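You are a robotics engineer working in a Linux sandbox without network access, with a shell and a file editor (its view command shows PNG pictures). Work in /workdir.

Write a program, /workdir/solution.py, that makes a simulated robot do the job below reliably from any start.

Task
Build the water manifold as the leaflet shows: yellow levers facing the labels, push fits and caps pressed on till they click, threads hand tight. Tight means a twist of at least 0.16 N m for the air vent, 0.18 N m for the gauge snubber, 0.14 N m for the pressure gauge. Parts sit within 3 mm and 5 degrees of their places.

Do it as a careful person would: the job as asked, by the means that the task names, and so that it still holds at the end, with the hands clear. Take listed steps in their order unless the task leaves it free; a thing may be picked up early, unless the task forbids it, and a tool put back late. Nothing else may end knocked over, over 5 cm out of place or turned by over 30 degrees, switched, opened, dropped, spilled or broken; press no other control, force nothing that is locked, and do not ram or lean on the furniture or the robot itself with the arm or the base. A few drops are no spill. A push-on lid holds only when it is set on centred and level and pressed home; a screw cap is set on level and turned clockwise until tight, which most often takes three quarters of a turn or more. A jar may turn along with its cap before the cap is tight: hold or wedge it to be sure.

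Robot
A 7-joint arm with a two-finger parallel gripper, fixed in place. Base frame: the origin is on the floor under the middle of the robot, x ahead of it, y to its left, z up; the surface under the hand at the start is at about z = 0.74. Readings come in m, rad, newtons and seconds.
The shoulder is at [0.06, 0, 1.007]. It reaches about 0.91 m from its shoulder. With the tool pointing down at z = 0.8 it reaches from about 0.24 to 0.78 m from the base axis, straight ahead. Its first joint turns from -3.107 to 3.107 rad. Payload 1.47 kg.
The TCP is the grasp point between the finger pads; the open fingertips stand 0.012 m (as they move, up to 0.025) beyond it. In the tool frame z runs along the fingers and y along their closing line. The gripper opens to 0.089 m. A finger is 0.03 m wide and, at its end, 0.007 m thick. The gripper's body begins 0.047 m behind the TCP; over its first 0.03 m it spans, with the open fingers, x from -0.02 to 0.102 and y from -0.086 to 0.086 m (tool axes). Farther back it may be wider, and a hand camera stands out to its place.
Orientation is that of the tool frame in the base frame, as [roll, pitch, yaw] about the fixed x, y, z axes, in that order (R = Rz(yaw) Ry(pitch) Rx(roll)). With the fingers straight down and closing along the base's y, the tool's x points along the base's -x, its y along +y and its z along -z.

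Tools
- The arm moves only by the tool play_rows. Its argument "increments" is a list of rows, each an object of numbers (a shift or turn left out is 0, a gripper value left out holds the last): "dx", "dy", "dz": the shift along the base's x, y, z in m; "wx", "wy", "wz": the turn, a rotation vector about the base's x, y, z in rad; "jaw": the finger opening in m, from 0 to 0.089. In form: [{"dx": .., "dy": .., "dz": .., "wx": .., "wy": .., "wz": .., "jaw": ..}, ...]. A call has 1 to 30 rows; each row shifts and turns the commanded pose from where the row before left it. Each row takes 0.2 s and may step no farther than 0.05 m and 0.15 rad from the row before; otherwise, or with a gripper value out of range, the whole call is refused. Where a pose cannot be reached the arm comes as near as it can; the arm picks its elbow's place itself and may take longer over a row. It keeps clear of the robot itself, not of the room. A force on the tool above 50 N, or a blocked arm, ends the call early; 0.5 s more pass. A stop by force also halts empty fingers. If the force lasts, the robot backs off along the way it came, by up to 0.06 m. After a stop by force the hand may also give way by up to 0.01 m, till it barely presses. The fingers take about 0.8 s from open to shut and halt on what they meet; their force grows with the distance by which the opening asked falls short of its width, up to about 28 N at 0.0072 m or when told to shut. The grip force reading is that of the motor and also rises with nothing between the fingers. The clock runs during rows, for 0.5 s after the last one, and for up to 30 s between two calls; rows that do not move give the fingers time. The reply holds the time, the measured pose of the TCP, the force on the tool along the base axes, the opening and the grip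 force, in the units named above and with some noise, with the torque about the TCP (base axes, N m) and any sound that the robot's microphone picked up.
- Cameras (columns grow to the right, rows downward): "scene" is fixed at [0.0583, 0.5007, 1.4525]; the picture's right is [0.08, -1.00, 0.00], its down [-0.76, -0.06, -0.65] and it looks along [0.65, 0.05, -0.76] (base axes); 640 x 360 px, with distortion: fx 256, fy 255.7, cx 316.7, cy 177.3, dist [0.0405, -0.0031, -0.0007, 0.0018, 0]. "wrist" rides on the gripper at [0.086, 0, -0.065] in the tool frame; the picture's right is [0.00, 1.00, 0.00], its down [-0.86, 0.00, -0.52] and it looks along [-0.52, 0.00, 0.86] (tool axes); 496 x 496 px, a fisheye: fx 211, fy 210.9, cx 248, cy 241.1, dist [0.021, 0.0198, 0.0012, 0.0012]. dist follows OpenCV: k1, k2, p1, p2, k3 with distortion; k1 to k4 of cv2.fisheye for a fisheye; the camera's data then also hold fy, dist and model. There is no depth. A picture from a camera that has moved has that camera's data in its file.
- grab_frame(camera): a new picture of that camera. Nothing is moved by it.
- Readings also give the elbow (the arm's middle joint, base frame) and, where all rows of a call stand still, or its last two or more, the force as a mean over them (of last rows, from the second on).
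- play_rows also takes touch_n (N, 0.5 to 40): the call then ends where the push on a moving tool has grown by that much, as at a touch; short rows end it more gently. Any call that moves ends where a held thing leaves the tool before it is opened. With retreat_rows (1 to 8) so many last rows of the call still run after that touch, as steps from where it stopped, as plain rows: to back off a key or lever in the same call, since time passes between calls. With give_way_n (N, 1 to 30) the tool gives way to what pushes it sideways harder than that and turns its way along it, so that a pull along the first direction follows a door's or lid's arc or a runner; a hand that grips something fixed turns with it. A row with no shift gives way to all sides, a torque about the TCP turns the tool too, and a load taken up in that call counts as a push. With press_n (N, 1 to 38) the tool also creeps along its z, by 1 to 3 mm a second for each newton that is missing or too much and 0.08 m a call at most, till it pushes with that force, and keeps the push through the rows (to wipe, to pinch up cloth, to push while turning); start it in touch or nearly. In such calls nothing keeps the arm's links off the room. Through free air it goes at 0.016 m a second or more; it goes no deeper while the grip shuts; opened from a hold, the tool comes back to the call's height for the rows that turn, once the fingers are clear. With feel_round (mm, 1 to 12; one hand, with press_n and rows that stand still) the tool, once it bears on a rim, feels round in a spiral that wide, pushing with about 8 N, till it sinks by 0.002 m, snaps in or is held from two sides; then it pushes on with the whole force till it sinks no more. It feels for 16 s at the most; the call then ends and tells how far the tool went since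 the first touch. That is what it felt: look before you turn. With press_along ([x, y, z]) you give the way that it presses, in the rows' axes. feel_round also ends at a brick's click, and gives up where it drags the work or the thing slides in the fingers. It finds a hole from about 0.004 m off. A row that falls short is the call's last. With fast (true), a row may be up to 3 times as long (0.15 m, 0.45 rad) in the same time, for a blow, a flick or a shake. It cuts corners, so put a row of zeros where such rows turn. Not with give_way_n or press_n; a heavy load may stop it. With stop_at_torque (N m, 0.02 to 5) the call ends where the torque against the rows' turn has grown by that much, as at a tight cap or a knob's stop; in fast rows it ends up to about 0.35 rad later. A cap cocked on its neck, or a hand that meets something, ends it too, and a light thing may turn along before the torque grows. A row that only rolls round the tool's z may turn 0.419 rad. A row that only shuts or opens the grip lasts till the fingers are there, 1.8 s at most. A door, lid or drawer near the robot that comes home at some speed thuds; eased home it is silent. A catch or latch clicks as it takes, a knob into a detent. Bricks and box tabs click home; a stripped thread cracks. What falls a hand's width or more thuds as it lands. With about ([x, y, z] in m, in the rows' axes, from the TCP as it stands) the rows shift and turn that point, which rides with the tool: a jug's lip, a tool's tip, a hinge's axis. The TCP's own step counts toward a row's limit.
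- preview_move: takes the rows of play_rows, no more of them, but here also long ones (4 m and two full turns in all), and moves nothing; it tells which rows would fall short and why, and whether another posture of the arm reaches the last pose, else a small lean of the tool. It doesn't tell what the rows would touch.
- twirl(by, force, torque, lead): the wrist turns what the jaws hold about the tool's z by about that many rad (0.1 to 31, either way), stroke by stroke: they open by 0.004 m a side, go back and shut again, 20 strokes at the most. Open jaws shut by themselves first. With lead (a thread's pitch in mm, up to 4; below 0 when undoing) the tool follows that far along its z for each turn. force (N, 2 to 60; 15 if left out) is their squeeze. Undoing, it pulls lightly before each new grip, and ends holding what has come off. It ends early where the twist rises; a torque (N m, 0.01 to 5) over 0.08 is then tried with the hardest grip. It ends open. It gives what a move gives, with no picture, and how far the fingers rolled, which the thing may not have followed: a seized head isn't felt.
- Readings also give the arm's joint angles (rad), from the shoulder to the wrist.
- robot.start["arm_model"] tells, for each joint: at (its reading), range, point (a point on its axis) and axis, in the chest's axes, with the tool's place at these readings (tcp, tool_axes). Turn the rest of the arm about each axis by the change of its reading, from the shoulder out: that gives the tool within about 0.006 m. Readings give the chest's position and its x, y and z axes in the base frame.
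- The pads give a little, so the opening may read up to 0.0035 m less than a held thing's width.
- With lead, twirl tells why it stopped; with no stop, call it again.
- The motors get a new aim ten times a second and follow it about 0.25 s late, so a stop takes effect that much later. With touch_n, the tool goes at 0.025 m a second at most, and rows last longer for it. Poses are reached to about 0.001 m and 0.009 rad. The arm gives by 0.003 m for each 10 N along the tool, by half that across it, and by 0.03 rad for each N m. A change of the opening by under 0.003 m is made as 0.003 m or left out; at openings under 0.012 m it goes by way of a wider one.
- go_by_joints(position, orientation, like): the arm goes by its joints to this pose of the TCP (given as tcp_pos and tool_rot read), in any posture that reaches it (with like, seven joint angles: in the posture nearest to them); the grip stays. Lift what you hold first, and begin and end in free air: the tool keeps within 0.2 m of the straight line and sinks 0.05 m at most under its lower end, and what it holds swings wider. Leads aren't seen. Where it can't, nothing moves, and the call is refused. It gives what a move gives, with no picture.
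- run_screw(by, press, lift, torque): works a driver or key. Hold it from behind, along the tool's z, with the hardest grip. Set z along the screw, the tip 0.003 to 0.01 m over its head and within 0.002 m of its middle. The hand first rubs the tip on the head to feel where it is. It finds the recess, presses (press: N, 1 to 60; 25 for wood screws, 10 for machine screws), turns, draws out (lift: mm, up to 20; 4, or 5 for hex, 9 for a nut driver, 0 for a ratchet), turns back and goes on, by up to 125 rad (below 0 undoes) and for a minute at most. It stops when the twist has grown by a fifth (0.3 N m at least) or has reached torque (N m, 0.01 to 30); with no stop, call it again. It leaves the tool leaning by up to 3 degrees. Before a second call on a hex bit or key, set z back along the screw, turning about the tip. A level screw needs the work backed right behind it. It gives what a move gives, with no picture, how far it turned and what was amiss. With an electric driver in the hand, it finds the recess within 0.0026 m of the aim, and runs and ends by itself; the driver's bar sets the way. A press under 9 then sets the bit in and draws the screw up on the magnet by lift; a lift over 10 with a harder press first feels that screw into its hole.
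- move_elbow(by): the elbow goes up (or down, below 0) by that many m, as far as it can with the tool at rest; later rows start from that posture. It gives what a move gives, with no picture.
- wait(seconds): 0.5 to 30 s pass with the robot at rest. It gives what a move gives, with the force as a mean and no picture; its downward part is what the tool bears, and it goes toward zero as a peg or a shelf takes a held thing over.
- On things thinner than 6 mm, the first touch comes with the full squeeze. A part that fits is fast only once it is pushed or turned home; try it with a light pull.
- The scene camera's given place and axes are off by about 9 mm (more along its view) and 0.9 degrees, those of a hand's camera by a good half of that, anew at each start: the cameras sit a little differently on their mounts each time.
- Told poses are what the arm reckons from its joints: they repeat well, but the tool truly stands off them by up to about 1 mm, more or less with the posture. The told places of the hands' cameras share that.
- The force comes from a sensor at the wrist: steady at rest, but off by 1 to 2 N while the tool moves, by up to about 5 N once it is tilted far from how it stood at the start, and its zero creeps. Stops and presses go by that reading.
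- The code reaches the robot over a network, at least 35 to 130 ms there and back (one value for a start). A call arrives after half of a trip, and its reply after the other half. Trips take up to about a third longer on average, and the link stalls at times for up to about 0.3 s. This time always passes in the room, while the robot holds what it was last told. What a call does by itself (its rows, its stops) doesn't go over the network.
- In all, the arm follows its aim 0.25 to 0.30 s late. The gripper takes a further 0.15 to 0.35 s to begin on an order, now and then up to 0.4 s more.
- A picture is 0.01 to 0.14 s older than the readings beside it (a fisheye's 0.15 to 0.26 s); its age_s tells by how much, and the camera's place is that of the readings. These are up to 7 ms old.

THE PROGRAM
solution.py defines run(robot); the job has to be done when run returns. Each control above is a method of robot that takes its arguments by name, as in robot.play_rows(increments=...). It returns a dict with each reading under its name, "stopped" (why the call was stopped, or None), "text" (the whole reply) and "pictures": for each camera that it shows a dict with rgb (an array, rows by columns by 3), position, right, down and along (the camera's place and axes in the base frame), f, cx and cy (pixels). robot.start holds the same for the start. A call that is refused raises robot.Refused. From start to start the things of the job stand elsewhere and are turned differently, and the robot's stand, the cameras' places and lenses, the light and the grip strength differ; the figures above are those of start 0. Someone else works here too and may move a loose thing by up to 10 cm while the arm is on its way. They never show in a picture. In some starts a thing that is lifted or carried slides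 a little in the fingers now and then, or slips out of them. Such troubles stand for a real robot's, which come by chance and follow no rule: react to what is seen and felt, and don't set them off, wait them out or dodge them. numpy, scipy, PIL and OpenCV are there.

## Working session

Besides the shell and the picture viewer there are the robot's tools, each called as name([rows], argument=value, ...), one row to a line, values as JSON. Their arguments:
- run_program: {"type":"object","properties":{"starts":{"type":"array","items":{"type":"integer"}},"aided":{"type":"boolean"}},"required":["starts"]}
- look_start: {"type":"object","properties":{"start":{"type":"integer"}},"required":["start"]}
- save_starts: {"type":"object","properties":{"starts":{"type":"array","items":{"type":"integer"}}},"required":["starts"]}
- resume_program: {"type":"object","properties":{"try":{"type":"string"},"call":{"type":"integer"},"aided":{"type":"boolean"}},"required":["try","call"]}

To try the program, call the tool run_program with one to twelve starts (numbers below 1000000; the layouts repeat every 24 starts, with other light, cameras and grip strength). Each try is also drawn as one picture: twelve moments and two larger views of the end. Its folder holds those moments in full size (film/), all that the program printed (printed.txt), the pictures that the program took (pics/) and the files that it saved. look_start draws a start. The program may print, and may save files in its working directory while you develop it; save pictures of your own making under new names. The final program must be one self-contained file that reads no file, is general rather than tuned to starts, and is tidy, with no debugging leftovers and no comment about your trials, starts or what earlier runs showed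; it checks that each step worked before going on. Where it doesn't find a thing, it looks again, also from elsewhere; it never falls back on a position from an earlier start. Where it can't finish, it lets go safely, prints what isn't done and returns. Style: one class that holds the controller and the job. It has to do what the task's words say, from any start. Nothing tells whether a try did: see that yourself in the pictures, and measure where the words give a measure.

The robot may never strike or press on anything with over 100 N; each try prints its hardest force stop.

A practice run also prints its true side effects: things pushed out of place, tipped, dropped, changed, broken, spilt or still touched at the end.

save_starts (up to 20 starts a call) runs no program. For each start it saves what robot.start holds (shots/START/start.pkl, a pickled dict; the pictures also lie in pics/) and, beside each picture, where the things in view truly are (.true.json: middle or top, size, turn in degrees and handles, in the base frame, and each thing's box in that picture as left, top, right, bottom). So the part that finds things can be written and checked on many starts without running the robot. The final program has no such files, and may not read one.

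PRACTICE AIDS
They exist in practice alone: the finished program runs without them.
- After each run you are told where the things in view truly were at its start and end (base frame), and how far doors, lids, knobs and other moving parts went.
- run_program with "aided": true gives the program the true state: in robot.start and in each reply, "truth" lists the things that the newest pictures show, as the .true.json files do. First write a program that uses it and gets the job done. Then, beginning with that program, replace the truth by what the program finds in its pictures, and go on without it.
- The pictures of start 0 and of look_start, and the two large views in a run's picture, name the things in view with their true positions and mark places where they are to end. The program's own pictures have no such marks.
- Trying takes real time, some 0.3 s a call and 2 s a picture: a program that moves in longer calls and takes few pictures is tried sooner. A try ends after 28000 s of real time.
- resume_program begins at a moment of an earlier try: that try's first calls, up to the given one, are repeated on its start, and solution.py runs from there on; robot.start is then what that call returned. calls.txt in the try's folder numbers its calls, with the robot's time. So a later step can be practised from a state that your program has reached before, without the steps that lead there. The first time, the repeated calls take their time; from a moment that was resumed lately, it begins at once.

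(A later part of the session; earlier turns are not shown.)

```bash
cd /workdir; cat src/c_tool.py src/d_class.py src/e_move.py
```

```text
def hand(heading, lean):
    """The tool's rotation: the camera's side faces the heading, and the fingers lean that way."""
    return rotation(np.multiply.outer(heading, UP)) @ rotation([0, -lean, 0]) @ np.diag([1.0, -1.0, -1.0])


def hand_heading(rot):
    return np.arctan2(rot[..., 0, 1], -rot[..., 1, 1])


def fingertip(gap):
    """How far the fingers reach beyond the TCP."""
    return MM * np.interp(gap / MM, [0, 25, 40, 60, 89], [24.5, 25.4, 24.3, 21.2, 12.3])


@functools.cache
def hand_points(narrow, wide):
    """Points on the hand's underside and flanks, in the tool frame, as the fingers move between two gaps."""
    inner, outer, tip = narrow / 2 / MM, wide / 2 / MM, fingertip(narrow) / MM
    links = 50 + 0.8 * outer
    boxes = [(-15, 15, inner, outer + 7, tip - 18, tip, 5), (-15, 15, inner, outer + 13, -15, tip - 18, 6),
             (-15, 15, outer + 13, outer + 22, -25, -15, 8), (-12, 12, outer + 22, (outer + 22 + links) / 2, -45, -34, 9),
             (-10, 10, 50, links, -75, -45, 10), (-20, 28, 0, 50, -80, -46, 12), (-31, 35, 0, 50, -130, -80, 16),
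             (-53, -31, 0, 16, -115, -80, 12), (35, 68, 0, 7, -115, -85, 12), (68, 108, 0, 18, -95, -55, 12),
             (-42, 42, 0, 42, -260, -130, 21)]
    points = []
    for *limits, step in boxes:
        x, y, z = np.meshgrid(*(np.linspace(low, high, int(np.ceil((high - low) / step)) + 1)
                                for low, high in zip(limits[::2], limits[1::2])))
        shell = (z == z.max()) | (x == x.min()) | (x == x.max())
        points += [np.c_[x[shell], side * y[shell], z[shell]] for side in (-1, 1)]
    return MM * np.vstack(points)


def part_points(name, lever=True):
    """Points round a part's edges, in its own frame."""
    if name == "label bar":
        return np.array([(x, y, 0) for x in np.linspace(*BAR[:, 0], 21) for y in BAR[:, 1]])
    points = [circle(radius, height, count=12)[0] for radius, low, high in KINDS[name].drums
              for height in np.linspace(low, high, 2 + int((high - low) / 0.02))]
    return np.vstack(points + [list(itertools.product(*LEVER.T))] * (lever and name == "valve"))


def clearance(points, posts, enough=0.02):
    """For each set of points, how near it gets to the posts on coming straight down."""
    room = np.full(len(points), enough)
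    posts = posts[((posts[:, :2] + posts[:, 2:3] + enough > points[..., :2].min((0, 1)))
                   & (posts[:, :2] - posts[:, 2:3] - enough < points[..., :2].max((0, 1)))).all(1)]
    x, y, z = np.float32(np.moveaxis(points[:, np.argsort(points[..., 2].min(0))], -1, 0))
    for post_x, post_y, radius, top in np.float32(posts):
        n = np.searchsorted(z.min(0), top + enough)
        aside = np.sqrt((x[:, :n] - post_x) ** 2 + (y[:, :n] - post_y) ** 2) - radius
        room = np.minimum(room, np.maximum(aside, z[:, :n] - top).min(1, initial=enough))
    return room


def lift_needed(points, posts, margin=0.018):
    """How far some points have to rise to pass over the posts."""
    near = np.linalg.norm(points[:, None, :2] - posts[:, :2], axis=2) < posts[:, 2] + margin
    return (posts[:, 3] + margin - points[:, 2:])[near].max(initial=-1.0)


def tcp_at(part, grip, rot):
    """Where the TCP is when the hand, turned to rot, has a grip on a part."""
    tip = fingertip(grip.width)
    back = (tip - 12 * MM) * np.sin(grip.lean) + grip.ahead
    height = grip.height + tip * np.cos(grip.lean) + 14.5 * MM * np.sin(grip.lean)
    return part.pos + part.rot @ grip.centre + rot @ (np.array([-back, 0, height]) @ hand(0.0, grip.lean))


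class Fitter:
    """The controller and the job."""

    def __init__(self, robot):
        self.robot, self.reply = robot, robot.start
        self.pos, self.rot = self.measured()
        self.jaw, self.tare, self.clicked, self.fast = WIDE, np.zeros(3), False, False
        model, chest = robot.start["arm_model"], np.array(robot.start["chest position"])
        self.arm = Record(at=np.array(model["at"]), points=chest + model["point"], axes=unit(np.array(model["axis"])),
                          tcp=chest + model["tcp"], rot=np.transpose(model["tool_axes"]),
                          limits=np.array(model["range"]) + [0.1, -0.1])
        self.arm.limits[3] = 0.68, 3.02
        self.shoulder = self.arm.points[1]
        self.mount = np.zeros(6)
        self.origin, self.yaw = np.array([0.0, 0.0, BENCH_HEIGHT]), 0.0
        self.wood, self.chart = 0.0, None
        self.fixtures = np.array([[0.0, 0.0, 2.0, BENCH_HEIGHT + 0.11]])
        self.clutter = np.zeros((0, 4))
        self.loose, self.fitted, self.held = [], [], None

    # ---- Moving ----

    def measured(self):
        return np.array(self.reply["tcp_pos"]), Rotation.from_euler("xyz", self.reply["tool_rot"]).as_matrix()

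    def load(self):
        """The force on the tool since it was last tared."""
        return np.array(self.reply["ft_force"]) - self.tare

    def note(self, reply):
        self.reply = reply
        self.clicked |= any(line.startswith("heard") and ("snap" in line or "click" in line)
                            for line in reply["text"].splitlines())
        if self.held and self.jaw == 0 and reply["finger_gap"] < self.held.grip.width - 5 * MM:
            name, self.held = self.held.part.name, None
            raise Trouble(f"the {name} isn't between the fingers")

    def play(self, steps, jaw=None, **options):
        """Run through steps, each a pose or a finger gap; return whether a touch or a twist ended them."""
        for first in range(0, len(steps), 30):
            rows, start, (pos, rot) = [], self.pos, (self.pos, self.rot)
            for step in steps[first:first + 30]:
                if np.isscalar(step):
                    rows.append({"jaw": float(step)})
                    continue
                shift, twist = np.round(step[0] - pos, 4), np.round(rotation_vector(step[1] @ rot.T), 4)
                pos, rot = pos + shift, rotation(twist) @ rot
                rows.append(dict(zip(("dx", "dy", "dz", "wx", "wy", "wz"), map(float, [*shift, *twist]))))
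            if jaw is not None and first == 0:
                rows[0]["jaw"] = float(jaw)
            self.reply = self.robot.play_rows(increments=rows, **options)
            self.pos, self.rot, self.jaw = pos, rot, [self.jaw, *(row["jaw"] for row in rows if "jaw" in row)][-1]
            stopped, text = self.reply["stopped"], self.reply["text"]
            if stopped and "row's line" in text:
                way = unit(pos - start)
                self.pos = start + way * (way @ (self.measured()[0] - start))
            elif stopped or "now the measured" in text or "out of reach" in text:
                self.pos, self.rot = self.measured()
            self.note(self.reply)
            if stopped and not options:
                raise Trouble(f"the arm was stopped: {stopped}")
            if stopped or "out of reach" in text:
                return bool(stopped)
        return False

    def line(self, pos, rot=None, step=0.04):
        """The poses on the straight way from the commanded pose to another."""
        twist = np.zeros(3) if rot is None else rotation_vector(rot @ self.rot.T)
        count = int(max(np.linalg.norm(pos - self.pos) / step, np.linalg.norm(twist) / 0.13)) + 1
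        return [(self.pos + share * (pos - self.pos), rotation(share * twist) @ self.rot)
                for share in np.arange(1, count + 1) / count]

    def shift(self, by, **options):
        return self.play(self.line(self.pos + by), **options)

    def settle(self, pos, offset=np.zeros(3)):
        """Bring a point of the tool exactly over a place."""
        for _ in range(4):
            tcp, rot = self.measured()
            error = (pos - tcp - rot @ offset) * [1, 1, 0]
            if np.linalg.norm(error) < 0.55 * MM:
                break
            self.shift(0.7 * error)

    def postures(self, pos, rot):
        """Joint angles with the elbow up for tool poses, and whether each pose is in easy reach."""
        arm, azimuth = self.arm, self.polar(pos)[1]
        angles = np.tile([0, 0.3, 0, 1.5, 0, 1.2, 0], (len(pos), 1))
        angles[:, 0], angles[:, 6] = azimuth, wrap(azimuth - hand_heading(rot))
        for _ in range(20):
            frame, origin, points, axes = np.eye(3)[None], np.zeros((len(pos), 3)), [], []
            for point, axis, angle in zip(arm.points, arm.axes, (angles - arm.at).T):
                points.append(origin + frame @ point)
                frame = frame @ rotation(np.outer(angle, axis))
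                origin = points[-1] - frame @ point
                axes.append(frame @ axis)
            tcp, axes = origin + frame @ arm.tcp, np.array(axes)
            error = np.c_[pos - tcp, 0.3 * rotation_vector(rot @ (frame @ arm.rot).transpose(0, 2, 1))]
            slopes = np.dstack([np.cross(axes, tcp - np.array(points)), 0.3 * axes]).transpose(1, 0, 2)
            slopes[:, 2] = 0
            change = slopes @ np.linalg.solve(slopes.transpose(0, 2, 1) @ slopes + 3e-4 * np.eye(6), error[..., None])
            angles = np.clip(angles + np.clip(change[..., 0], -0.4, 0.4), *arm.limits.T)
        return angles, (np.linalg.norm(error, axis=1) < 0.5 * MM) & (self.polar(pos)[0] > 0.2)

    def polar(self, pos):
        """The distance and direction of places from the shoulder, seen from above."""
        x, y, _ = (pos - self.shoulder).T
        return np.hypot(x, y), np.arctan2(y, x)

    def obstacles(self, *others):
        """The posts of all that stands on the bench, leaving out some parts."""
        parts = [part for part in self.loose + self.fitted if not any(part is other for other in others)]
        return np.vstack([self.fixtures, self.clutter, *map(posts_of, parts)])

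    def clear_height(self, pos, rot, jaw):
        """The lowest height of the TCP at which the hand, and what it holds, passes over everything."""
        if self.held:
            width = self.held.grip.width
            points = np.vstack([hand_points(width, width),
                                self.held.offset + part_points(self.held.part.name) @ self.held.twist.T])
        else:
            points = hand_points(jaw, jaw)
        points = pos + points @ rot.T
        return pos[2] + max(lift_needed(points, self.obstacles()), self.origin[2] + 0.072 - points[:, 2].min())

    def route(self, pos, rot, jaw, hub=None):
        """Poses that rise, swing over the obstacles and come down at a goal, if need be by way of a hub's radius."""
        def describe(pos, rot):
            radius, azimuth = self.polar(pos)
            heading = hand_heading(rot)
            return np.r_[radius, azimuth, wrap(heading - azimuth), rotation_vector(turn(-heading) @ rot @ hand(0.0, 0.0).T)]

        def pose(radius, azimuth, heading, *tilt):
            return (self.shoulder + radius * turn(azimuth)[:, 0],
                    turn(azimuth + heading) @ rotation(np.array(tilt)) @ hand(0.0, 0.0))

        stops = [describe(self.pos, self.rot), describe(pos, rot)]
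        if abs(stops[0][2]) > 2.5 and stops[0][2] * self.reply["joint angles"][6] > 0:
            stops[0][2] -= np.copysign(2 * np.pi, stops[0][2])
        stops[1:1] = [np.r_[hub, stop[1:]] for stop in stops if hub]
        poses = []
        for start, end in itertools.pairwise(stops):
            change = end - start
            count = int(max(np.hypot(change[0], change[1] * max(start[0], end[0])) / 0.036,
                            np.linalg.norm([change[1] + change[2], *change[3:]]) / 0.135)) + 1
            poses += [pose(*(start + change * k / count)) for k in range(bool(poses), count + 1)]
        needed = np.array([self.clear_height(*pose, jaw) for pose in poses])
        needed = np.max([needed, np.r_[needed[1:], pos[2]], np.r_[self.pos[2], needed[:-1]]], 0)
        heights = np.minimum(np.maximum.accumulate(needed), np.maximum.accumulate(needed[::-1])[::-1])
        order = np.arange(len(poses))
        heights = (heights - 0.03 * abs(order[:, None] - order)).max(1)

        def upright(pos, rot, start, end):
            return [(np.r_[pos[:2], z], rot) for z in np.linspace(start, end, int(abs(end - start) / 0.04) + 2)[1:]]

        return (upright(self.pos, self.rot, self.pos[2], heights[0])
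                + [(np.r_[place[:2], z], way) for (place, way), z in zip(poses, heights)]
                + [(np.r_[pos[:2], heights[-1]], rot)] + upright(pos, rot, heights[-1], pos[2]))

    def travel(self, pos, rot, jaw=None):
        """Go to a pose over all obstacles; the fingers take a new gap once they are up."""
        for attempt in range(3):
            if attempt or abs(self.reply["joint angles"][2]) > (1.6 if self.held else 1.15):
                self.straighten()
            for hub in (None, 0.5):
                poses = self.route(pos, rot, self.jaw if jaw is None else max(jaw, self.jaw), hub)
                reached = self.postures(*map(np.array, zip(*poses)))[1]
                if reached[np.argmax(reached):].all():
                    break
            if jaw is not None and jaw != self.jaw:
                risen = next((k for k, (a, b) in enumerate(itertools.pairwise(poses)) if b[0][2] < a[0][2] + 1e-6), -1)
                if poses[risen][0][2] > self.pos[2] + 2 * MM:
                    self.play(poses[:risen + 1])
                    if np.linalg.norm(self.pos - poses[risen][0]) > 4 * MM:
                        continue
                poses = poses[risen + 1:]
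            self.play(poses, jaw)
            for allowed in (2 * MM, 2 * MM, 4 * MM):
                tcp, tool = self.measured()
                miss = max(np.linalg.norm(tcp - pos), 0.14 * np.linalg.norm(rotation_vector(tool @ rot.T)))
                if miss < allowed:
                    return
                self.pos, self.rot = tcp, tool
                if miss < 0.015:
                    self.play(self.line(pos, rot))
        raise Trouble("the arm doesn't get to its goal")

    def straighten(self):
        """Rise high above the bench, and bring the arm back to its elbow-up posture."""
        azimuth = self.polar(self.pos)[1]
        for radius in (0.45, 0.55, 0.38):
            pos, rot = self.shoulder + radius * turn(azimuth)[:, 0] + 0.07 * UP, hand(azimuth, 0.0)
            self.play(self.route(pos, rot, self.jaw))
            if self.pos[2] < pos[2] - 0.03:
                self.play(self.route(np.r_[pos[:2], self.clear_height(pos, rot, self.jaw)], rot, self.jaw))
                continue
            with contextlib.suppress(self.robot.Refused):
                self.note(self.robot.go_by_joints(
                    position=pos.tolist(), orientation=Rotation.from_matrix(rot).as_euler("xyz").tolist(),
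                    like=self.postures(pos[None], rot[None])[0][0].tolist()))
                self.pos, self.rot = self.measured()
                return

    def ease(self):
        """Take the load off the tool."""
        self.play(self.line(*self.measured()))
        for _ in range(4):
            if np.linalg.norm(self.load()) < 4:
                break
            self.shift(MM * self.load() * [0.15, 0.15, 0.5])

    def let_go(self):
        width, self.held = self.reply["finger_gap"], None
        self.play([min(WIDE, width + SLACK)])
```

```bash
cd /workdir; cat src/f_see.py src/g_parts.py
```

```text
    # ---- Cameras ----

    def look(self):
        self.note(self.robot.wait(seconds=0.5))
        return self.make_view(self.robot.grab_frame(camera="wrist")["pictures"]["wrist"])

    def look_from(self, along, across, height, heading=0, lean=28):
        """Take a picture from about a place in the manifold's frame."""
        eye = self.on_bench([along, across, height])
        radius, azimuth = self.polar(eye)
        for share, other in itertools.product((0, 0.15, 0.3, 0.6, 1), (lean, 25, 38, 12, 0)):
            rot = hand(self.yaw + (90 + heading) * DEG, other * DEG)
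            pos = eye + share * (0.55 - radius) * turn(azimuth)[:, 0] - rot @ CAMERA
            pos[2] = max(pos[2], self.clear_height(pos, rot, WIDE))
            if self.postures(pos[None], rot[None])[1][0]:
                break
        self.travel(pos, rot, WIDE)
        return self.look()

    def look_round(self, point):
        """Three close views of a point from different sides."""
        along, across, height = (point - self.origin) @ turn(self.yaw)
        return [self.look_from(along + x, across + y, height + 0.16, heading, lean)
                for x, y, heading, lean in ((-0.07, -0.04, -20, 25), (0.0, 0.05, 0, 10), (0.07, -0.04, 20, 25))]

    def make_view(self, picture):
        rows, columns = np.indices(picture["rgb"].shape[:2])
        clear = np.ones(rows.shape, bool)
        if picture["model"] == "fisheye":
            aside = abs(columns - picture["cx"])
            clear = (np.hypot(aside, rows - picture["cy"]) < 232) & (rows < 365) & ((rows < 272) | (aside < 50))
        view = Record(lens=picture, eye=np.array(picture["position"]), mask=clear.astype(np.float32),
                      axes=np.array([picture["right"], picture["down"], picture["along"]]),
                      tones=tones(picture["rgb"]), edges=edge_tensor(picture["rgb"]))
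        view.told = view.eye, view.axes
        if picture["model"] == "fisheye":
            view.eye, view.axes = self.remounted(view, self.mount)
        return view

    @staticmethod
    def remounted(view, mount):
        """A wrist view's eye and axes, given the error of the camera's mount."""
        eye, axes = view.told
        return eye + mount[:3] @ axes, rotation(mount[3:]) @ axes

    def bench_grid(self, step, height=0.0, area=BENCH):
        """A level grid of points over the bench, with its rows along the manifold."""
        along, across = np.meshgrid(np.arange(*area[:2], step), np.arange(*area[2:], step))
        return self.on_bench(np.dstack([along, across, np.full_like(along, height)]))

    def on_bench(self, points):
        """From the manifold's frame to the base frame."""
        return self.origin + np.asarray(points) @ turn(self.yaw).T

    def match_views(self, views):
        """Spots of the bench seen in two views: both views' numbers and both pixels."""
        step, patch, slack = 1.1 * MM, 8, 12
        grid = self.bench_grid(step, 3 * MM)
        flats = []
        for view in views:
            pixels = project(view, grid)
            flat = sample(view.tones[..., 0], pixels)
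            clear = (sample(view.mask, pixels) > 0.99) & (np.linalg.norm(grid - view.eye, axis=2) < 0.42)
            clear = cv2.erode(clear.astype(np.uint8), np.ones((2 * (patch + slack) + 1,) * 2), borderValue=0)
            flats.append((blur(flat, 0.7) - blur(flat, 5), clear))
        matches = []
        for (i, (first, clear_i)), (j, (second, clear_j)) in itertools.combinations(enumerate(flats), 2):
            corners = cv2.goodFeaturesToTrack(first, 150, 0.002, 9, mask=clear_i & clear_j, blockSize=7)
            for x, y in [] if corners is None else corners[:, 0].astype(int):
                a, b = patch, patch + slack
                offset = peak_offset(cv2.matchTemplate(second[y - b:y + b + 1, x - b:x + b + 1],
                                                       first[y - a:y + a + 1, x - a:x + a + 1], cv2.TM_CCOEFF_NORMED))
                if offset is not None:
                    twin = grid[y, x] + turn(self.yaw)[:, :2] @ offset * step
                    matches.append([i, j, *project(views[i], grid[y, x]), *project(views[j], twin)])
        return np.array(matches).reshape(-1, 6)

    def calibrate(self, views):
        """Find how the wrist camera truly sits: rays to the same spot have to meet, most of them on the bench."""
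        def misfit(mount, softness, weight):
            eyes, axes = map(np.array, zip(*(self.remounted(view, mount) for view in views)))
            a, b = np.einsum("ni,nij->nj", rays[0], axes[first]), np.einsum("ni,nij->nj", rays[1], axes[second])
            normal, base = np.cross(a, b), eyes[second] - eyes[first]
            size = np.linalg.norm(normal, axis=1)
            s, t = ((np.cross(base, ray) * normal).sum(1) / size**2 for ray in (b, a))
            apart, height = (base * normal).sum(1) / size, eyes[first, 2] + a[:, 2] * s - self.origin[2]
            miss = np.r_[apart, weight * height * size] / np.tile(np.hypot(s, t), 2) * views[0].lens["f"] / softness
            return np.r_[np.sign(miss) * np.sqrt(np.log1p(miss**2)), mount / np.repeat([0.005, 0.01], 3)]

        for weight in (0.0, 0.5):
            matches = self.match_views(views)
            if len(matches) < 100:
                raise Trouble("the views of the bench don't match")
            first, second = matches[:, :2].T.astype(int)
            rays = [fisheye_rays(views[0].lens, matches[:, k:k + 2]) for k in (2, 4)]
            for softness in (1.5, 0.5):
                self.mount = least_squares(misfit, self.mount, args=(softness, weight), x_scale=MM, max_nfev=12).x
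            for view in views:
                view.eye, view.axes = self.remounted(view, self.mount)

    # ---- Finding the manifold ----

    def spot_manifold(self, view):
        """Roughly place the manifold by its copper pipe and its red and blue clamps."""
        step = 5 * MM
        x, y = np.meshgrid(*[np.arange(-1.0, 1.0, step)] * 2)
        grid = np.dstack([x + self.shoulder[0], y + self.shoulder[1], np.full_like(x, self.origin[2] + 0.042)])
        pixels = project(view, grid)
        colour = sample(view.tones[..., 1:] - np.median(view.tones[view.mask > 0], 0)[1:], pixels)
        in_reach = (abs(np.hypot(x, y) - 0.62) < 0.27) & (sample(view.mask, pixels) > 0.99)
        in_reach &= unit(grid - view.eye) @ view.axes[2] > 0.45
        offsets = np.dstack(np.meshgrid(*[np.arange(-37, 38) * step] * 2))
        best = (0.0, None, None)
        for yaw in np.arange(0, 360, 5) * DEG:
            facing = in_reach & (abs(wrap(yaw + np.pi / 2 - np.arctan2(y, x))) < 70 * DEG)
            if not facing.any():
                continue
            along, across = np.moveaxis(offsets @ turn(yaw)[:2, :2], -1, 0)
            pattern = np.zeros((*along.shape, 2), np.float32)
            pattern[(abs(across) < 0.014) & (abs(along) < 0.17)] = 0.35, -0.25
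            for middle, tint in CLAMPS:
                pattern[(abs(along - middle) < 0.007) & (abs(across) < 0.017)] = tint
            window = ((abs(across) < 0.035) & (abs(along) < 0.175)).astype(np.float32)
            pattern = blur(pattern, 0.8)
            pattern = (pattern - pattern[window > 0].mean(0)) * window[..., None]
            match = sum(cv2.filter2D(colour[..., k], -1, pattern[..., k]) for k in (0, 1))
            spread = (cv2.filter2D((colour**2).sum(2), -1, window)
                      - (cv2.filter2D(colour, -1, window) ** 2).sum(2) / window.sum())
            score = facing * match / np.linalg.norm(pattern) / np.sqrt(spread + 0.002 * window.sum())
            if score.max() > best[0]:
                best = score.max(), grid.reshape(-1, 3)[score.argmax(), :2], yaw
        return best

    def fit_manifold(self, views):
        """Place the manifold exactly by the outlines of its stubs and ports."""
        def moves(points):
            axes = turn(self.yaw)
            return span * axes[:, 0], span * axes[:, 1], span * np.cross(UP, points - self.origin) / COLD_PORT

        for span in (8 * MM, 3 * MM, 1 * MM):
            sights = []
            for along, drums in [(u, STUB) for u in STUBS] + [(u, PORT) for u in (HOT_PORT, COLD_PORT)]:
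                foot = self.on_bench([along, 0, 0])
                for view in sorted(views, key=lambda v: np.linalg.norm(v.eye - foot))[:6]:
                    points, tangents = drum_outline(drums, view.eye - foot)
                    sights.append((view, points + foot, tangents))
            shares, strength = fit_outline(sights, moves, 2)
            along, across, twist = span * shares
            self.origin, self.yaw = self.on_bench([along, across, 0]), self.yaw + twist / COLD_PORT
        return strength

    def find_manifold(self):
        """Find the manifold from above, first where the scene camera suggests, and return that view."""
        guesses = [self.spot_manifold(self.make_view(self.robot.start["pictures"]["scene"]))[1:]]
        guesses += [(self.shoulder[:2] + 0.6 * turn(azimuth)[:2, 0], azimuth - np.pi / 2)
                    for azimuth in np.array([45, 0, 90, -45, -90]) * DEG]
        for place, yaw in guesses:
            if place is not None:
                self.origin[:2], self.yaw = place, yaw
                view = self.look_from(0, -0.08, 0.42, 0)
                score, place, yaw = self.spot_manifold(view)
                if score > 0.58:
                    self.origin[:2], self.yaw = place, yaw
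                    return view
        raise Trouble("the manifold isn't to be seen")

    def manifold_posts(self):
        posts = [(x, 0, 14.5 * MM, 52 * MM) for x in np.linspace(-0.175, 0.175, 36)]
        posts += [(x, y, 7 * MM, 55 * MM) for x, _ in CLAMPS for y in MM * np.array([-11, 0, 11, 18])]
        posts += [(x, y, 8 * MM, 12 * MM) for x in np.linspace(-0.193, 0.193, 33) for y in (-0.031, 0.031)]
        posts += [(x, y, 8 * MM, 12 * MM) for x in (-0.193, 0.193) for y in (-0.016, 0, 0.016)]
        posts += [(x, 0, *STUB[1, ::2]) for x in STUBS] + [(x, 0, *PORT[1, ::2]) for x in (HOT_PORT, COLD_PORT)]
        posts = np.array(posts)
        x, y, top = self.on_bench(posts[:, [0, 1, 3]]).T
        return np.c_[x, y, posts[:, 2], top]

    def rack_posts(self):
        """The rack, by the row of risers that stand in it."""
        feet = np.array([part.pos[:2] for part in self.loose if "riser" in part.name])
        if len(feet) < 2:
            return np.zeros((0, 4))
        middle = feet.mean(0)
        way = np.linalg.svd(feet - middle)[2][0]
        ends = (feet - middle) @ way
        return np.array([[*(middle + way * x + way[::-1] * [y, -y]), 9 * MM, self.origin[2] + RACK_TOP]
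                         for x in np.linspace(ends.min() - 0.018, ends.max() + 0.018, 22) for y in (-0.012, 0.012)])

    # ---- Finding the parts ----

    @staticmethod
    def glance(view, grid):
        """The pixels of a grid of points in a view, and which of them it sees from well above."""
        pixels = project(view, grid)
        return pixels, (sample(view.mask, pixels) > 0.99) & (unit(view.eye - grid)[..., 2] > 0.6)

    def tints_at(self, views, grid):
        """The tints that most of the views show at a grid of points."""
        pixels, valid = zip(*(self.glance(view, grid) for view in views))
        return median_where(np.array([sample(v.tones, p) for v, p in zip(views, pixels)]), np.array(valid)) - self.wood

    def slants_at(self, views, grid):
        """The mean direction of the edges that the views show at a level grid, as a doubled angle's vector."""
        total, count = 0.0, 0.5
        for view in views:
            pixels, valid = self.glance(view, grid)
            xx, xy, yy = np.moveaxis(edge_tensor(sample(view.lens["rgb"], pixels)), -1, 0)
            total, count = total + np.array([xx - yy, xy]) * valid / (xx + yy + 0.001), count + valid
        return (total / count).astype(np.float32)

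    def map_bench(self, views):
        """Find the wood's tint, the bench's extent and what covers it."""
        self.wood = 0.0
        self.wood = np.median(self.tints_at(views, self.bench_grid(0.01, area=(-0.3, 0.3, -0.28, 0.06))), (0, 1))
        tints = blur(self.tints_at(views, self.bench_grid(CELL, 5 * MM)), 0.7)
        bare = ((abs(tints[..., 1]) < 0.1) & (abs(tints[..., 2] + 0.05) < 0.15)).astype(np.uint8)
        bare = cv2.morphologyEx(bare, cv2.MORPH_OPEN, np.ones((5, 5)))
        _, labels, stats, _ = cv2.connectedComponentsWithStats(bare)
        bare = (labels == 1 + stats[1:, cv2.CC_STAT_AREA].argmax()).astype(np.uint8)
        top = cv2.fillConvexPoly(np.zeros_like(bare), cv2.convexHull(cv2.findNonZero(bare)), 1)
        self.chart = Record(grey=tints[..., 2] > 0.1, inland=CELL * cv2.distanceTransform(top, cv2.DIST_L2, 5),
                            covered=CELL * cv2.distanceTransform(1 - bare, cv2.DIST_L2, 5))

    def map_clutter(self):
        """Make posts of the leaflet and the other things on the bench that aren't part of the job."""
        grid = self.bench_grid(CELL)
        known = np.vstack([self.fixtures] + [posts_of(part) for part in self.loose])
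        apart = (np.linalg.norm(grid[..., None, :2] - known[:, :2], axis=-1) - known[:, 2]).min(-1) > 16 * MM
        clutter = (self.chart.grey & apart & (self.chart.inland > 10 * MM)).astype(np.uint8)
        clutter = cv2.morphologyEx(clutter, cv2.MORPH_CLOSE, np.ones((7, 7)))
        _, labels, stats, _ = cv2.connectedComponentsWithStats(clutter)
        clutter = (clutter > 0) & (stats[labels, cv2.CC_STAT_AREA] > (0.03 / CELL) ** 2)
        behind = (grid - self.origin) @ turn(self.yaw)[:, 1] > 0.04
        tops = np.clip(np.cumsum(clutter & behind, 0) * CELL / np.tan(LEAFLET_LEAN) + 0.02, 0.045, 0.28)
        posts = np.dstack([grid[..., :2], np.full_like(tops, 2.5 * CELL), grid[..., 2] + tops])
        self.clutter = posts[::3, ::3][clutter[::3, ::3]]

    def likely_places(self, name, layers):
        """Where on the bench a kind's rim and tints show best, the likeliest first."""
        kind = KINDS[name]
        x, y = np.meshgrid(*[np.arange(-18, 19) * CELL / 2] * 2)
        radius = np.hypot(x, y) + 1e-9
        ring = np.exp(-((radius - kind.rim[0]) / (CELL / 2)) ** 2)
        score = np.maximum(0.02, sum(cv2.filter2D(slant, -1, ring / ring.sum() * weight / radius**2) for slant, weight
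                                     in zip(layers(self.slants_at, kind.foot + kind.rim[1]), (x * x - y * y, 2 * x * y))))
        for inner, outer, height, tint in kind.tints:
            zone = (radius >= inner) & (radius <= outer)
            match = resemblance(layers(self.tints_at, kind.foot + height), tint)
            score *= abs(cv2.filter2D(match, -1, zone / zone.sum())) ** (1 / len(kind.tints))
        peaks = (score == cv2.dilate(score, np.ones((11, 11)))) & (cv2.resize(self.chart.covered, score.shape[::-1]) < 0.033)
        return self.bench_grid(CELL / 2, kind.foot)[peaks][np.argsort(-score[peaks])]

    def likeness(self, part, views, rings=None):
        """How well the tints at a part's place agree with its kind, or with its first few rings, from 0 to 1."""
        matches = []
        for inner, outer, height, tint in KINDS[part.name].tints[:rings]:
            points = np.array([circle(radius, height, along, 16)[0] for radius in np.linspace(inner, outer, 3)
                               for along in (BAR_HOLES if part.name == "label bar" else [0.0])])
            points = part.pos + points @ part.rot.T
            matches.append(max(resemblance(self.tints_at([view], points), tint).mean() for view in views))
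        return np.prod(matches) ** (1 / len(matches))

    @staticmethod
    def nearest(views, part, count=5):
        """The views that show a part best."""
        views = [view for view in views if sample(view.mask, project(view, part.pos)[None, None])[0, 0] > 0.99]
        return sorted(views, key=lambda view: np.linalg.norm(view.eye - part.pos))[:count]

    @staticmethod
    def adjust(part, views, shifts=(), turns=(), lever=False):
        """Lay a part's outline on the edges in the views, and return how strong they are there.

        shifts holds vectors as long as the part may move either way, turns holds rotation vectors.
        """
        pivot = middle_of(part)
        amounts, strength = fit_outline(
            [part_outline(part, view, lever) for view in views],
            lambda points: [*shifts, *(np.cross(axis, points - pivot) for axis in turns)])
        twist = rotation(amounts[len(shifts):] @ np.reshape(turns, (-1, 3)))
        part.pos = pivot + twist @ (part.pos - pivot) + amounts[:len(shifts)] @ np.reshape(shifts, (-1, 3))
        part.rot = twist @ part.rot
        return strength

    def face(self, part, views):
        """Turn a valve to where its yellow lever shows, and the bar to where its holes and labels show."""
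        yaws, axis = np.arange(0, 360, 3) * DEG, part.rot[:, 2]
        base = part.rot if part.name == "valve" else np.eye(3)

        def tints(points):
            return self.tints_at(views, part.pos + np.array([MM * np.array(points) @ (base @ turn(yaw)).T for yaw in yaws]))

        if part.name == "valve":
            lever = tints([(x, -20.5, z) for x in (-4, -2, 0, 2, 4) for z in (44, 50, 56)])
            yellowest = yaws[resemblance(lever, YELLOW).mean(1).argmax()]
            trials = [Record(name=part.name, pos=part.pos, rot=base @ turn(yellowest + k * 12 * DEG)) for k in range(-3, 4)]
            part.rot = max(trials, key=lambda trial: self.adjust(trial, views, turns=[7 * DEG * axis], lever=True)).rot
            self.adjust(part, views, turns=[3 * DEG * axis], lever=True)
        elif part.name == "label bar":
            holes = resemblance(tints([(x, y, 14) for x in BAR_HOLES / MM for y in (-4, 0, 4)]), HOLE)
            white = resemblance(tints([(x, y, 14) for x in (-75, -25, 25, 75) for y in (-8, 0, 8)]), WHITE)
            part.rot = turn(yaws[(holes.mean(1) * white.mean(1)).argmax()])
            self.adjust(part, views, turns=[3 * DEG * UP])
            yaws = heading_of(part.rot) + np.array([0, np.pi])
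            labels = tints([(x, y, 14) for x in (-100, -50, 50, 100) for y in (-15, -14, -13, 13, 14, 15)])
            redness = labels[..., 1] - labels[..., 2]
            part.rot = turn(yaws[(redness[:, :12].sum(1) - redness[:, 12:].sum(1)).argmax()])

    def locate(self, part, views, span):
        """Place a standing part exactly, within span of where it is thought to be; return how sure that is."""
        views = self.nearest(views, part)
        if not views:
            return 0.0
        turns = [span / 0.1 * UP] * (part.name == "label bar")
        strength = self.adjust(part, views, span * np.eye(3)[:2], turns)
        return strength * self.likeness(part, views)

    def find_parts(self, views, wanted):
        """The standing parts in the views, at most as many of each kind as are wanted."""
        @functools.cache
        def layers(measure, height):
            return measure(views, self.bench_grid(CELL / 2, height))

        candidates = []
        for name, count in wanted.items():
            for pos in self.likely_places(name, layers)[:7 if name == "label bar" else count + 3] if count else []:
                part = Record(name=name, pos=pos, rot=np.eye(3))
                if name == "label bar":
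                    self.face(part, views)
                part.sureness = self.locate(part, views, 3 * MM)
                candidates.append(part)
        parts = []
        for part in sorted(candidates, key=lambda candidate: -candidate.sureness):
            if (part.sureness > SURE and sum(other.name == part.name for other in parts) < wanted[part.name]
                    and (abs((part.pos - self.origin) @ turn(self.yaw))[:2] > PLATE).any()
                    and all(gap_between(posts_of(part), posts_of(other)) > -4 * MM for other in parts)):
                parts.append(part)
                if part.name == "valve":
                    self.face(part, self.nearest(views, part))
        return parts
```

```bash
cd /workdir; cat src/g_stray.py src/h_plan.py
```

```text
    # ---- Finding parts that have fallen ----

    def likely_poses(self, name, views, layers):
        """Where and how a round part may lie, by its outline and its skin as seen from above; the likeliest first."""
        def gathered(points, values):
            cells = np.round(points / [step, step, level]).astype(int)
            return sum(np.roll(values(k, level * z), (-y, -x), (0, 1)) for k, (x, y, z) in enumerate(cells)) / len(cells)

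        @functools.cache
        def tint_layer(height, tint):
            return resemblance(layers(self.tints_at, height, step), tint)

        step, level, above = 2 * MM, 6 * MM, Record(eye=UP)
        grid, posts = self.bench_grid(step), self.obstacles()
        floor = np.zeros(grid.shape[:2])
        for *place, radius, top in posts[np.argsort(posts[:, 3])]:
            floor[np.linalg.norm(grid[..., :2] - place, axis=2) < radius] = top - self.origin[2]
        poses = [(0, 0, lift) for lift in (0, 8, 14, 31)] + [(180, 0, lift) for lift in (0, 13, 31)]
        poses += [(tilt, yaw, lift) for yaw in range(0, 360, 12)
                  for tilt, lift in ((90, 0), (90, 13), (67, 0), (113, 0), (45, 0), (135, 0))]
        parts = [resting(name, lift * MM * UP, turn(yaw * DEG) @ rotation([0, tilt * DEG, 0])) for tilt, yaw, lift in poses]
        best, choice = np.zeros(floor.shape), np.zeros(floor.shape, int)
        for number, part in enumerate(parts):
            points, (x, y, _) = (values[::3].T for values in part_outline(part, above)[1:])
            score = np.maximum(0.02, gathered(points.T, lambda k, z: np.tensordot(
                np.float32([y[k]**2 - x[k]**2, -2 * x[k] * y[k]]), layers(self.slants_at, z, step), 1)))
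            bands = [(points, tint) for points, tint in skin_seen(part, above.eye) if len(points)]
            for points, tint in bands:
                score *= gathered(points, lambda _, z: tint_layer(z, tint)) ** (1 / len(bands))
            better = (score > best) & (floor + 4 * MM < middle_of(part)[2])
            best[better], choice[better] = score[better], number
        peaks = np.argwhere((best == cv2.dilate(best, np.ones((7, 7)))) & (best > 0))
        return [Record(name=name, pos=grid[y, x] + turn(self.yaw) @ parts[choice[y, x]].pos,
                       rot=turn(self.yaw) @ parts[choice[y, x]].rot)
                for y, x in sorted(peaks, key=lambda peak: -best[tuple(peak)])[:12]]

    def skin_likeness(self, part, views):
        """How well the tints on a round part agree with its skin, from 0 to 1."""
        logs, weights = [0.0], [1e-6]
        for band in zip(*(skin_seen(part, view.eye) for view in views)):
            matches = []
            for view, (points, tint) in zip(views, band):
                if len(points):
                    pixels = project(view, points[None])
                    matches += list(resemblance(sample(view.tones, pixels) - self.wood, tint)[sample(view.mask, pixels) > 0.99])
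            if matches:
                logs.append(np.log(np.mean(matches)))
                weights.append(min(len(matches), 12 * len(views)))
        return np.exp(np.average(logs, weights=weights))

    def settle_pose(self, part, views, span=4 * MM):
        """Lay a part that may lie any way on the edges in some views, and note how sure that is."""
        for share in (1.0, 0.4):
            axis = part.rot[:, 2]
            side = unit(np.cross(UP, axis) + 1e-6 * part.rot[:, 0])
            shifts, angle = share * span * np.array([side, np.cross(side, UP), UP]), share * 12 * DEG
            self.adjust(part, views, shifts[:2], [angle * np.cross(axis, side)])
            strength = self.adjust(part, views, shifts[1:], [angle * side])
        part.sureness = strength * self.skin_likeness(part, views)
        return part

    # ---- Planning ----

    def seated(self, seat, rise=0.0):
        """A part as it stands when it is home, or some way above that."""
        return Record(name=seat.name, pos=self.on_bench([seat.along, 0, seat.home + rise]), rot=turn(self.yaw))

    def has_room(self, pos, rot, gap, posts):
        """Whether the empty hand reaches a pose and can come down to it between some posts."""
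        return (self.postures(pos + [[0, 0, 0], [0, 0, 0.03]], np.array([rot, rot]))[1].all()
                and clearance((pos + hand_points(0.0, gap) @ rot.T)[None], posts)[0] > TIGHT * MM)

    def room(self, part, posts, grip, headings):
        """For each heading, the millimetres of room round the hand that holds a part; below zero if out of reach."""
        width, rots = grip.width, hand(headings, grip.lean)
        tcp = tcp_at(part, grip, rots)
        kind, reach = KINDS[part.name], np.linalg.norm(posts[:, :2] - part.pos[:2], axis=1) + posts[:, 2]
        posts = posts[(reach > kind.width / 2 + MM) | (posts[:, 3] > part.pos[2] + kind.height + 0.03)]
        if part.name == "valve" and not grip.flat:
            posts = np.vstack([posts, posts_of(part)[-3:]])
        room = np.full(len(headings), -1.0)
        free = np.flatnonzero((abs(np.sin(headings - heading_of(part.rot))) < 0.01) | (not grip.flat))
        room[free] = clearance(tcp[free, None] + hand_points(width, width + SLACK) @ rots[free].transpose(0, 2, 1), posts)
        free = np.flatnonzero(room > 0)
        if len(free):
            reached = self.postures(np.vstack([tcp[free], tcp[free] + 0.07 * UP]), np.vstack([rots[free]] * 2))[1]
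            room[free[~reached.reshape(2, -1).all(0)]] = -1
        return room / MM

    def within_grasp(self, part, posts, room=TIGHT):
        return any(self.room(part, posts, grip, heading_of(part.rot) + HEADINGS).max() >= room
                   for grip in KINDS[part.name].grips)

    def plan(self, part, goal, posts, sweep=False):
        """The cheapest way to take a part to a goal, or None; with sweep there must be room to screw it on."""
        def cost_of(room):
            return np.where(room < TIGHT, np.inf, 20 / np.clip(room, TIGHT, 10) - 2)

        headings, goal_headings, best = heading_of(part.rot) + HEADINGS, heading_of(goal.rot) + HEADINGS, None
        askew, goal_askew = (abs(wrap(angles - self.polar(thing.pos)[1]))
                             for angles, thing in ((headings, part), (goal_headings, goal)))
        for grip in KINDS[part.name].grips:
            if best and best.cost < grip.cost + 1:
                break
            if grip.flat and goal.pos[2] > self.origin[2] + 0.02:
                continue
            pick_cost = cost_of(self.room(part, posts, grip, headings)) + 0.5 * askew + grip.cost
            if np.isinf(pick_cost.min()):
                continue
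            goal_room = self.room(goal, posts, grip, goal_headings)
            for strides, stride_cost in ((16, 0.0), (12, 1.0), (8, 3.0), (5, 6.0)) if sweep else ((0, 0.0),):
                goal_cost = cost_of(np.min([np.roll(goal_room, k) for k in range(strides + 1)], 0))
                costs = pick_cost[:, None] + goal_cost + np.roll(goal_askew, strides // 2) + stride_cost
                if part.name in ("valve", "label bar"):
                    costs[~np.eye(len(HEADINGS), dtype=bool)] = np.inf
                i, j = np.unravel_index(costs.argmin(), costs.shape)
                if costs[i, j] < (best.cost if best else np.inf):
                    best = Record(part=part, grip=grip, heading=headings[i], pos=goal.pos, cost=costs[i, j],
                                  rot=turn(goal_headings[j] - headings[i]) @ part.rot, stroke=strides * HEADINGS[1])
        return best

    def plan_fit(self, part, seat, posts):
        if seat.name != "label bar":
            return self.plan(part, self.seated(seat), posts, sweep=seat.twist > 0)
        goal, grip, ways = self.seated(seat), KINDS[seat.name].grips[0], []
        sides, rolls = np.array([0, np.pi]), np.arange(0, 11) * DEG
        for side, room in zip(sides, self.room(part, posts, grip, heading_of(part.rot) + sides)):
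            rots = rotation(np.outer(rolls, goal.rot[:, 0])) @ hand(self.yaw + side, grip.lean)
            high, low = (rolls[self.postures(tcp_at(goal, grip, rots) + rise * UP, rots)[1]]
                         for rise in (seat.entry - seat.home + 0.012, 0.01))
            if room >= TIGHT and len(high) and len(low):
                high, low = (rotation(angles[0] * goal.rot[:, 0]) @ goal.rot for angles in (high, low))
                ways.append(Record(part=part, grip=grip, heading=heading_of(part.rot) + side, pos=goal.pos,
                                   rot=high, low_rot=low, cost=np.arccos(high[2, 2]) / DEG + 20 / room))
        return min(ways, key=lambda way: way.cost, default=None)

    def free_spots(self, part):
        """Places on the bench with much room round them and in easy reach, the best first."""
        grid = self.bench_grid(CELL)[::4, ::4][self.chart.inland[::4, ::4] > 0.035]
        posts = self.obstacles(part)
        length = np.linspace(-0.11, 0.11, 9) if part.name == "label bar" else [0.0]
        gaps = np.min([np.linalg.norm(grid[:, None, :2] + along * turn(self.yaw)[:2, 0] - posts[:, :2], axis=2)
                       for along in length], 0) - posts[:, 2] - KINDS[part.name].width / 2
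        room = (gaps - 0.4 * np.maximum(posts[:, 3] - self.origin[2] - 0.04, 0)).min(1)
        along, across, _ = ((grid - self.origin) @ turn(self.yaw)).T
        score = (np.minimum(room, 0.04) - 0.2 * np.maximum(abs(self.polar(grid)[0] - 0.52) - 0.08, 0)
                 - 0.3 * np.maximum(across + 0.13, 0) - 0.02 * np.linalg.norm(grid - part.pos, axis=1))
        score[(gaps.min(1) < 0.008) | (abs(along) + max(length) > 0.3)] = -1
        score[np.linalg.norm(grid - part.pos, axis=1) < 0.02] = -1
        spots = []
        while len(spots) < 8 and score.max() > -1:
            spots.append(grid[score.argmax()])
            score[np.linalg.norm(grid - spots[-1], axis=1) < 0.03] = -1
        return spots

    def plan_aside(self, part):
        """A way to move a part to a free spot from which it can be fitted later, or None."""
        posts, seat = self.obstacles(part), self.open_seats(part.name)[0]
        if self.within_grasp(part, posts):
            for pos, yaw in itertools.product(self.free_spots(part), (0, 60, -60) if part.name == "valve" else (0,)):
                spot = Record(name=part.name, pos=pos, rot=turn(self.yaw + yaw * DEG))
                way = self.plan(part, spot, posts)
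                if way and self.plan_fit(spot, seat, self.obstacles_at(seat, part)):
                    return way
        return None

    def plan_down(self):
        """A free spot on which to stand the part in the hand."""
        part, grip, posts = self.held.part, self.held.grip, self.obstacles()
        for pos, yaw in itertools.product(self.free_spots(part), np.array([0, 60, -60, 120, -120, 180]) * DEG):
            spot = Record(name=part.name, pos=pos, rot=turn(self.yaw + yaw))
            if self.room(spot, posts, grip, hand_heading(spot.rot @ self.held.twist.T)[None])[0] > TIGHT:
                return spot
        raise Trouble(f"there is no room to put the {part.name} down")

    def open_seats(self, name):
        return [seat for seat in SEATS[len(self.fitted):] if seat.name == name]

    def obstacles_at(self, seat, part):
        """The posts that will stand when it is a seat's turn, leaving out the part meant for it."""
        coming = SEATS[len(self.fitted):SEATS.index(seat)]
        used = [other for other in self.loose if any(other.name == earlier.name for earlier in coming)]
        return np.vstack([self.obstacles(part, *used), *(posts_of(self.seated(earlier)) for earlier in coming)])

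    def next_move(self, seat):
        """The way to fit a part on the seat, or else to move one aside first; and whether it is the former."""
        for part in self.loose:
            if not self.within_grasp(part, self.obstacles_at(self.open_seats(part.name)[-1], part), TIGHT + 1):
                way = part.name == seat.name and self.plan_fit(part, seat, self.obstacles(part))
                if way:
                    return way, True
                if way := self.plan_aside(part):
                    return way, False
        parts = [part for part in self.loose if part.name == seat.name]
        ways = [way for part in parts if (way := self.plan_fit(part, seat, self.obstacles(part)))]
        if ways:
            return min(ways, key=lambda way: way.cost), True
        for part in parts:
            if way := self.plan_aside(part):
                return way, False
        for count, part in itertools.product((1, 2, 3), parts):
            near = [other for other in self.loose if other is not part and "riser" not in other.name
                    and gap_between(posts_of(other), posts_of(part)) < 0.09]
            for group in itertools.combinations(near, count):
                if self.within_grasp(part, self.obstacles(part, *group)):
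                    for other in group:
                        if way := self.plan_aside(other):
                            return way, False
        raise Trouble(f"there is no {seat.name} within grasp")
```

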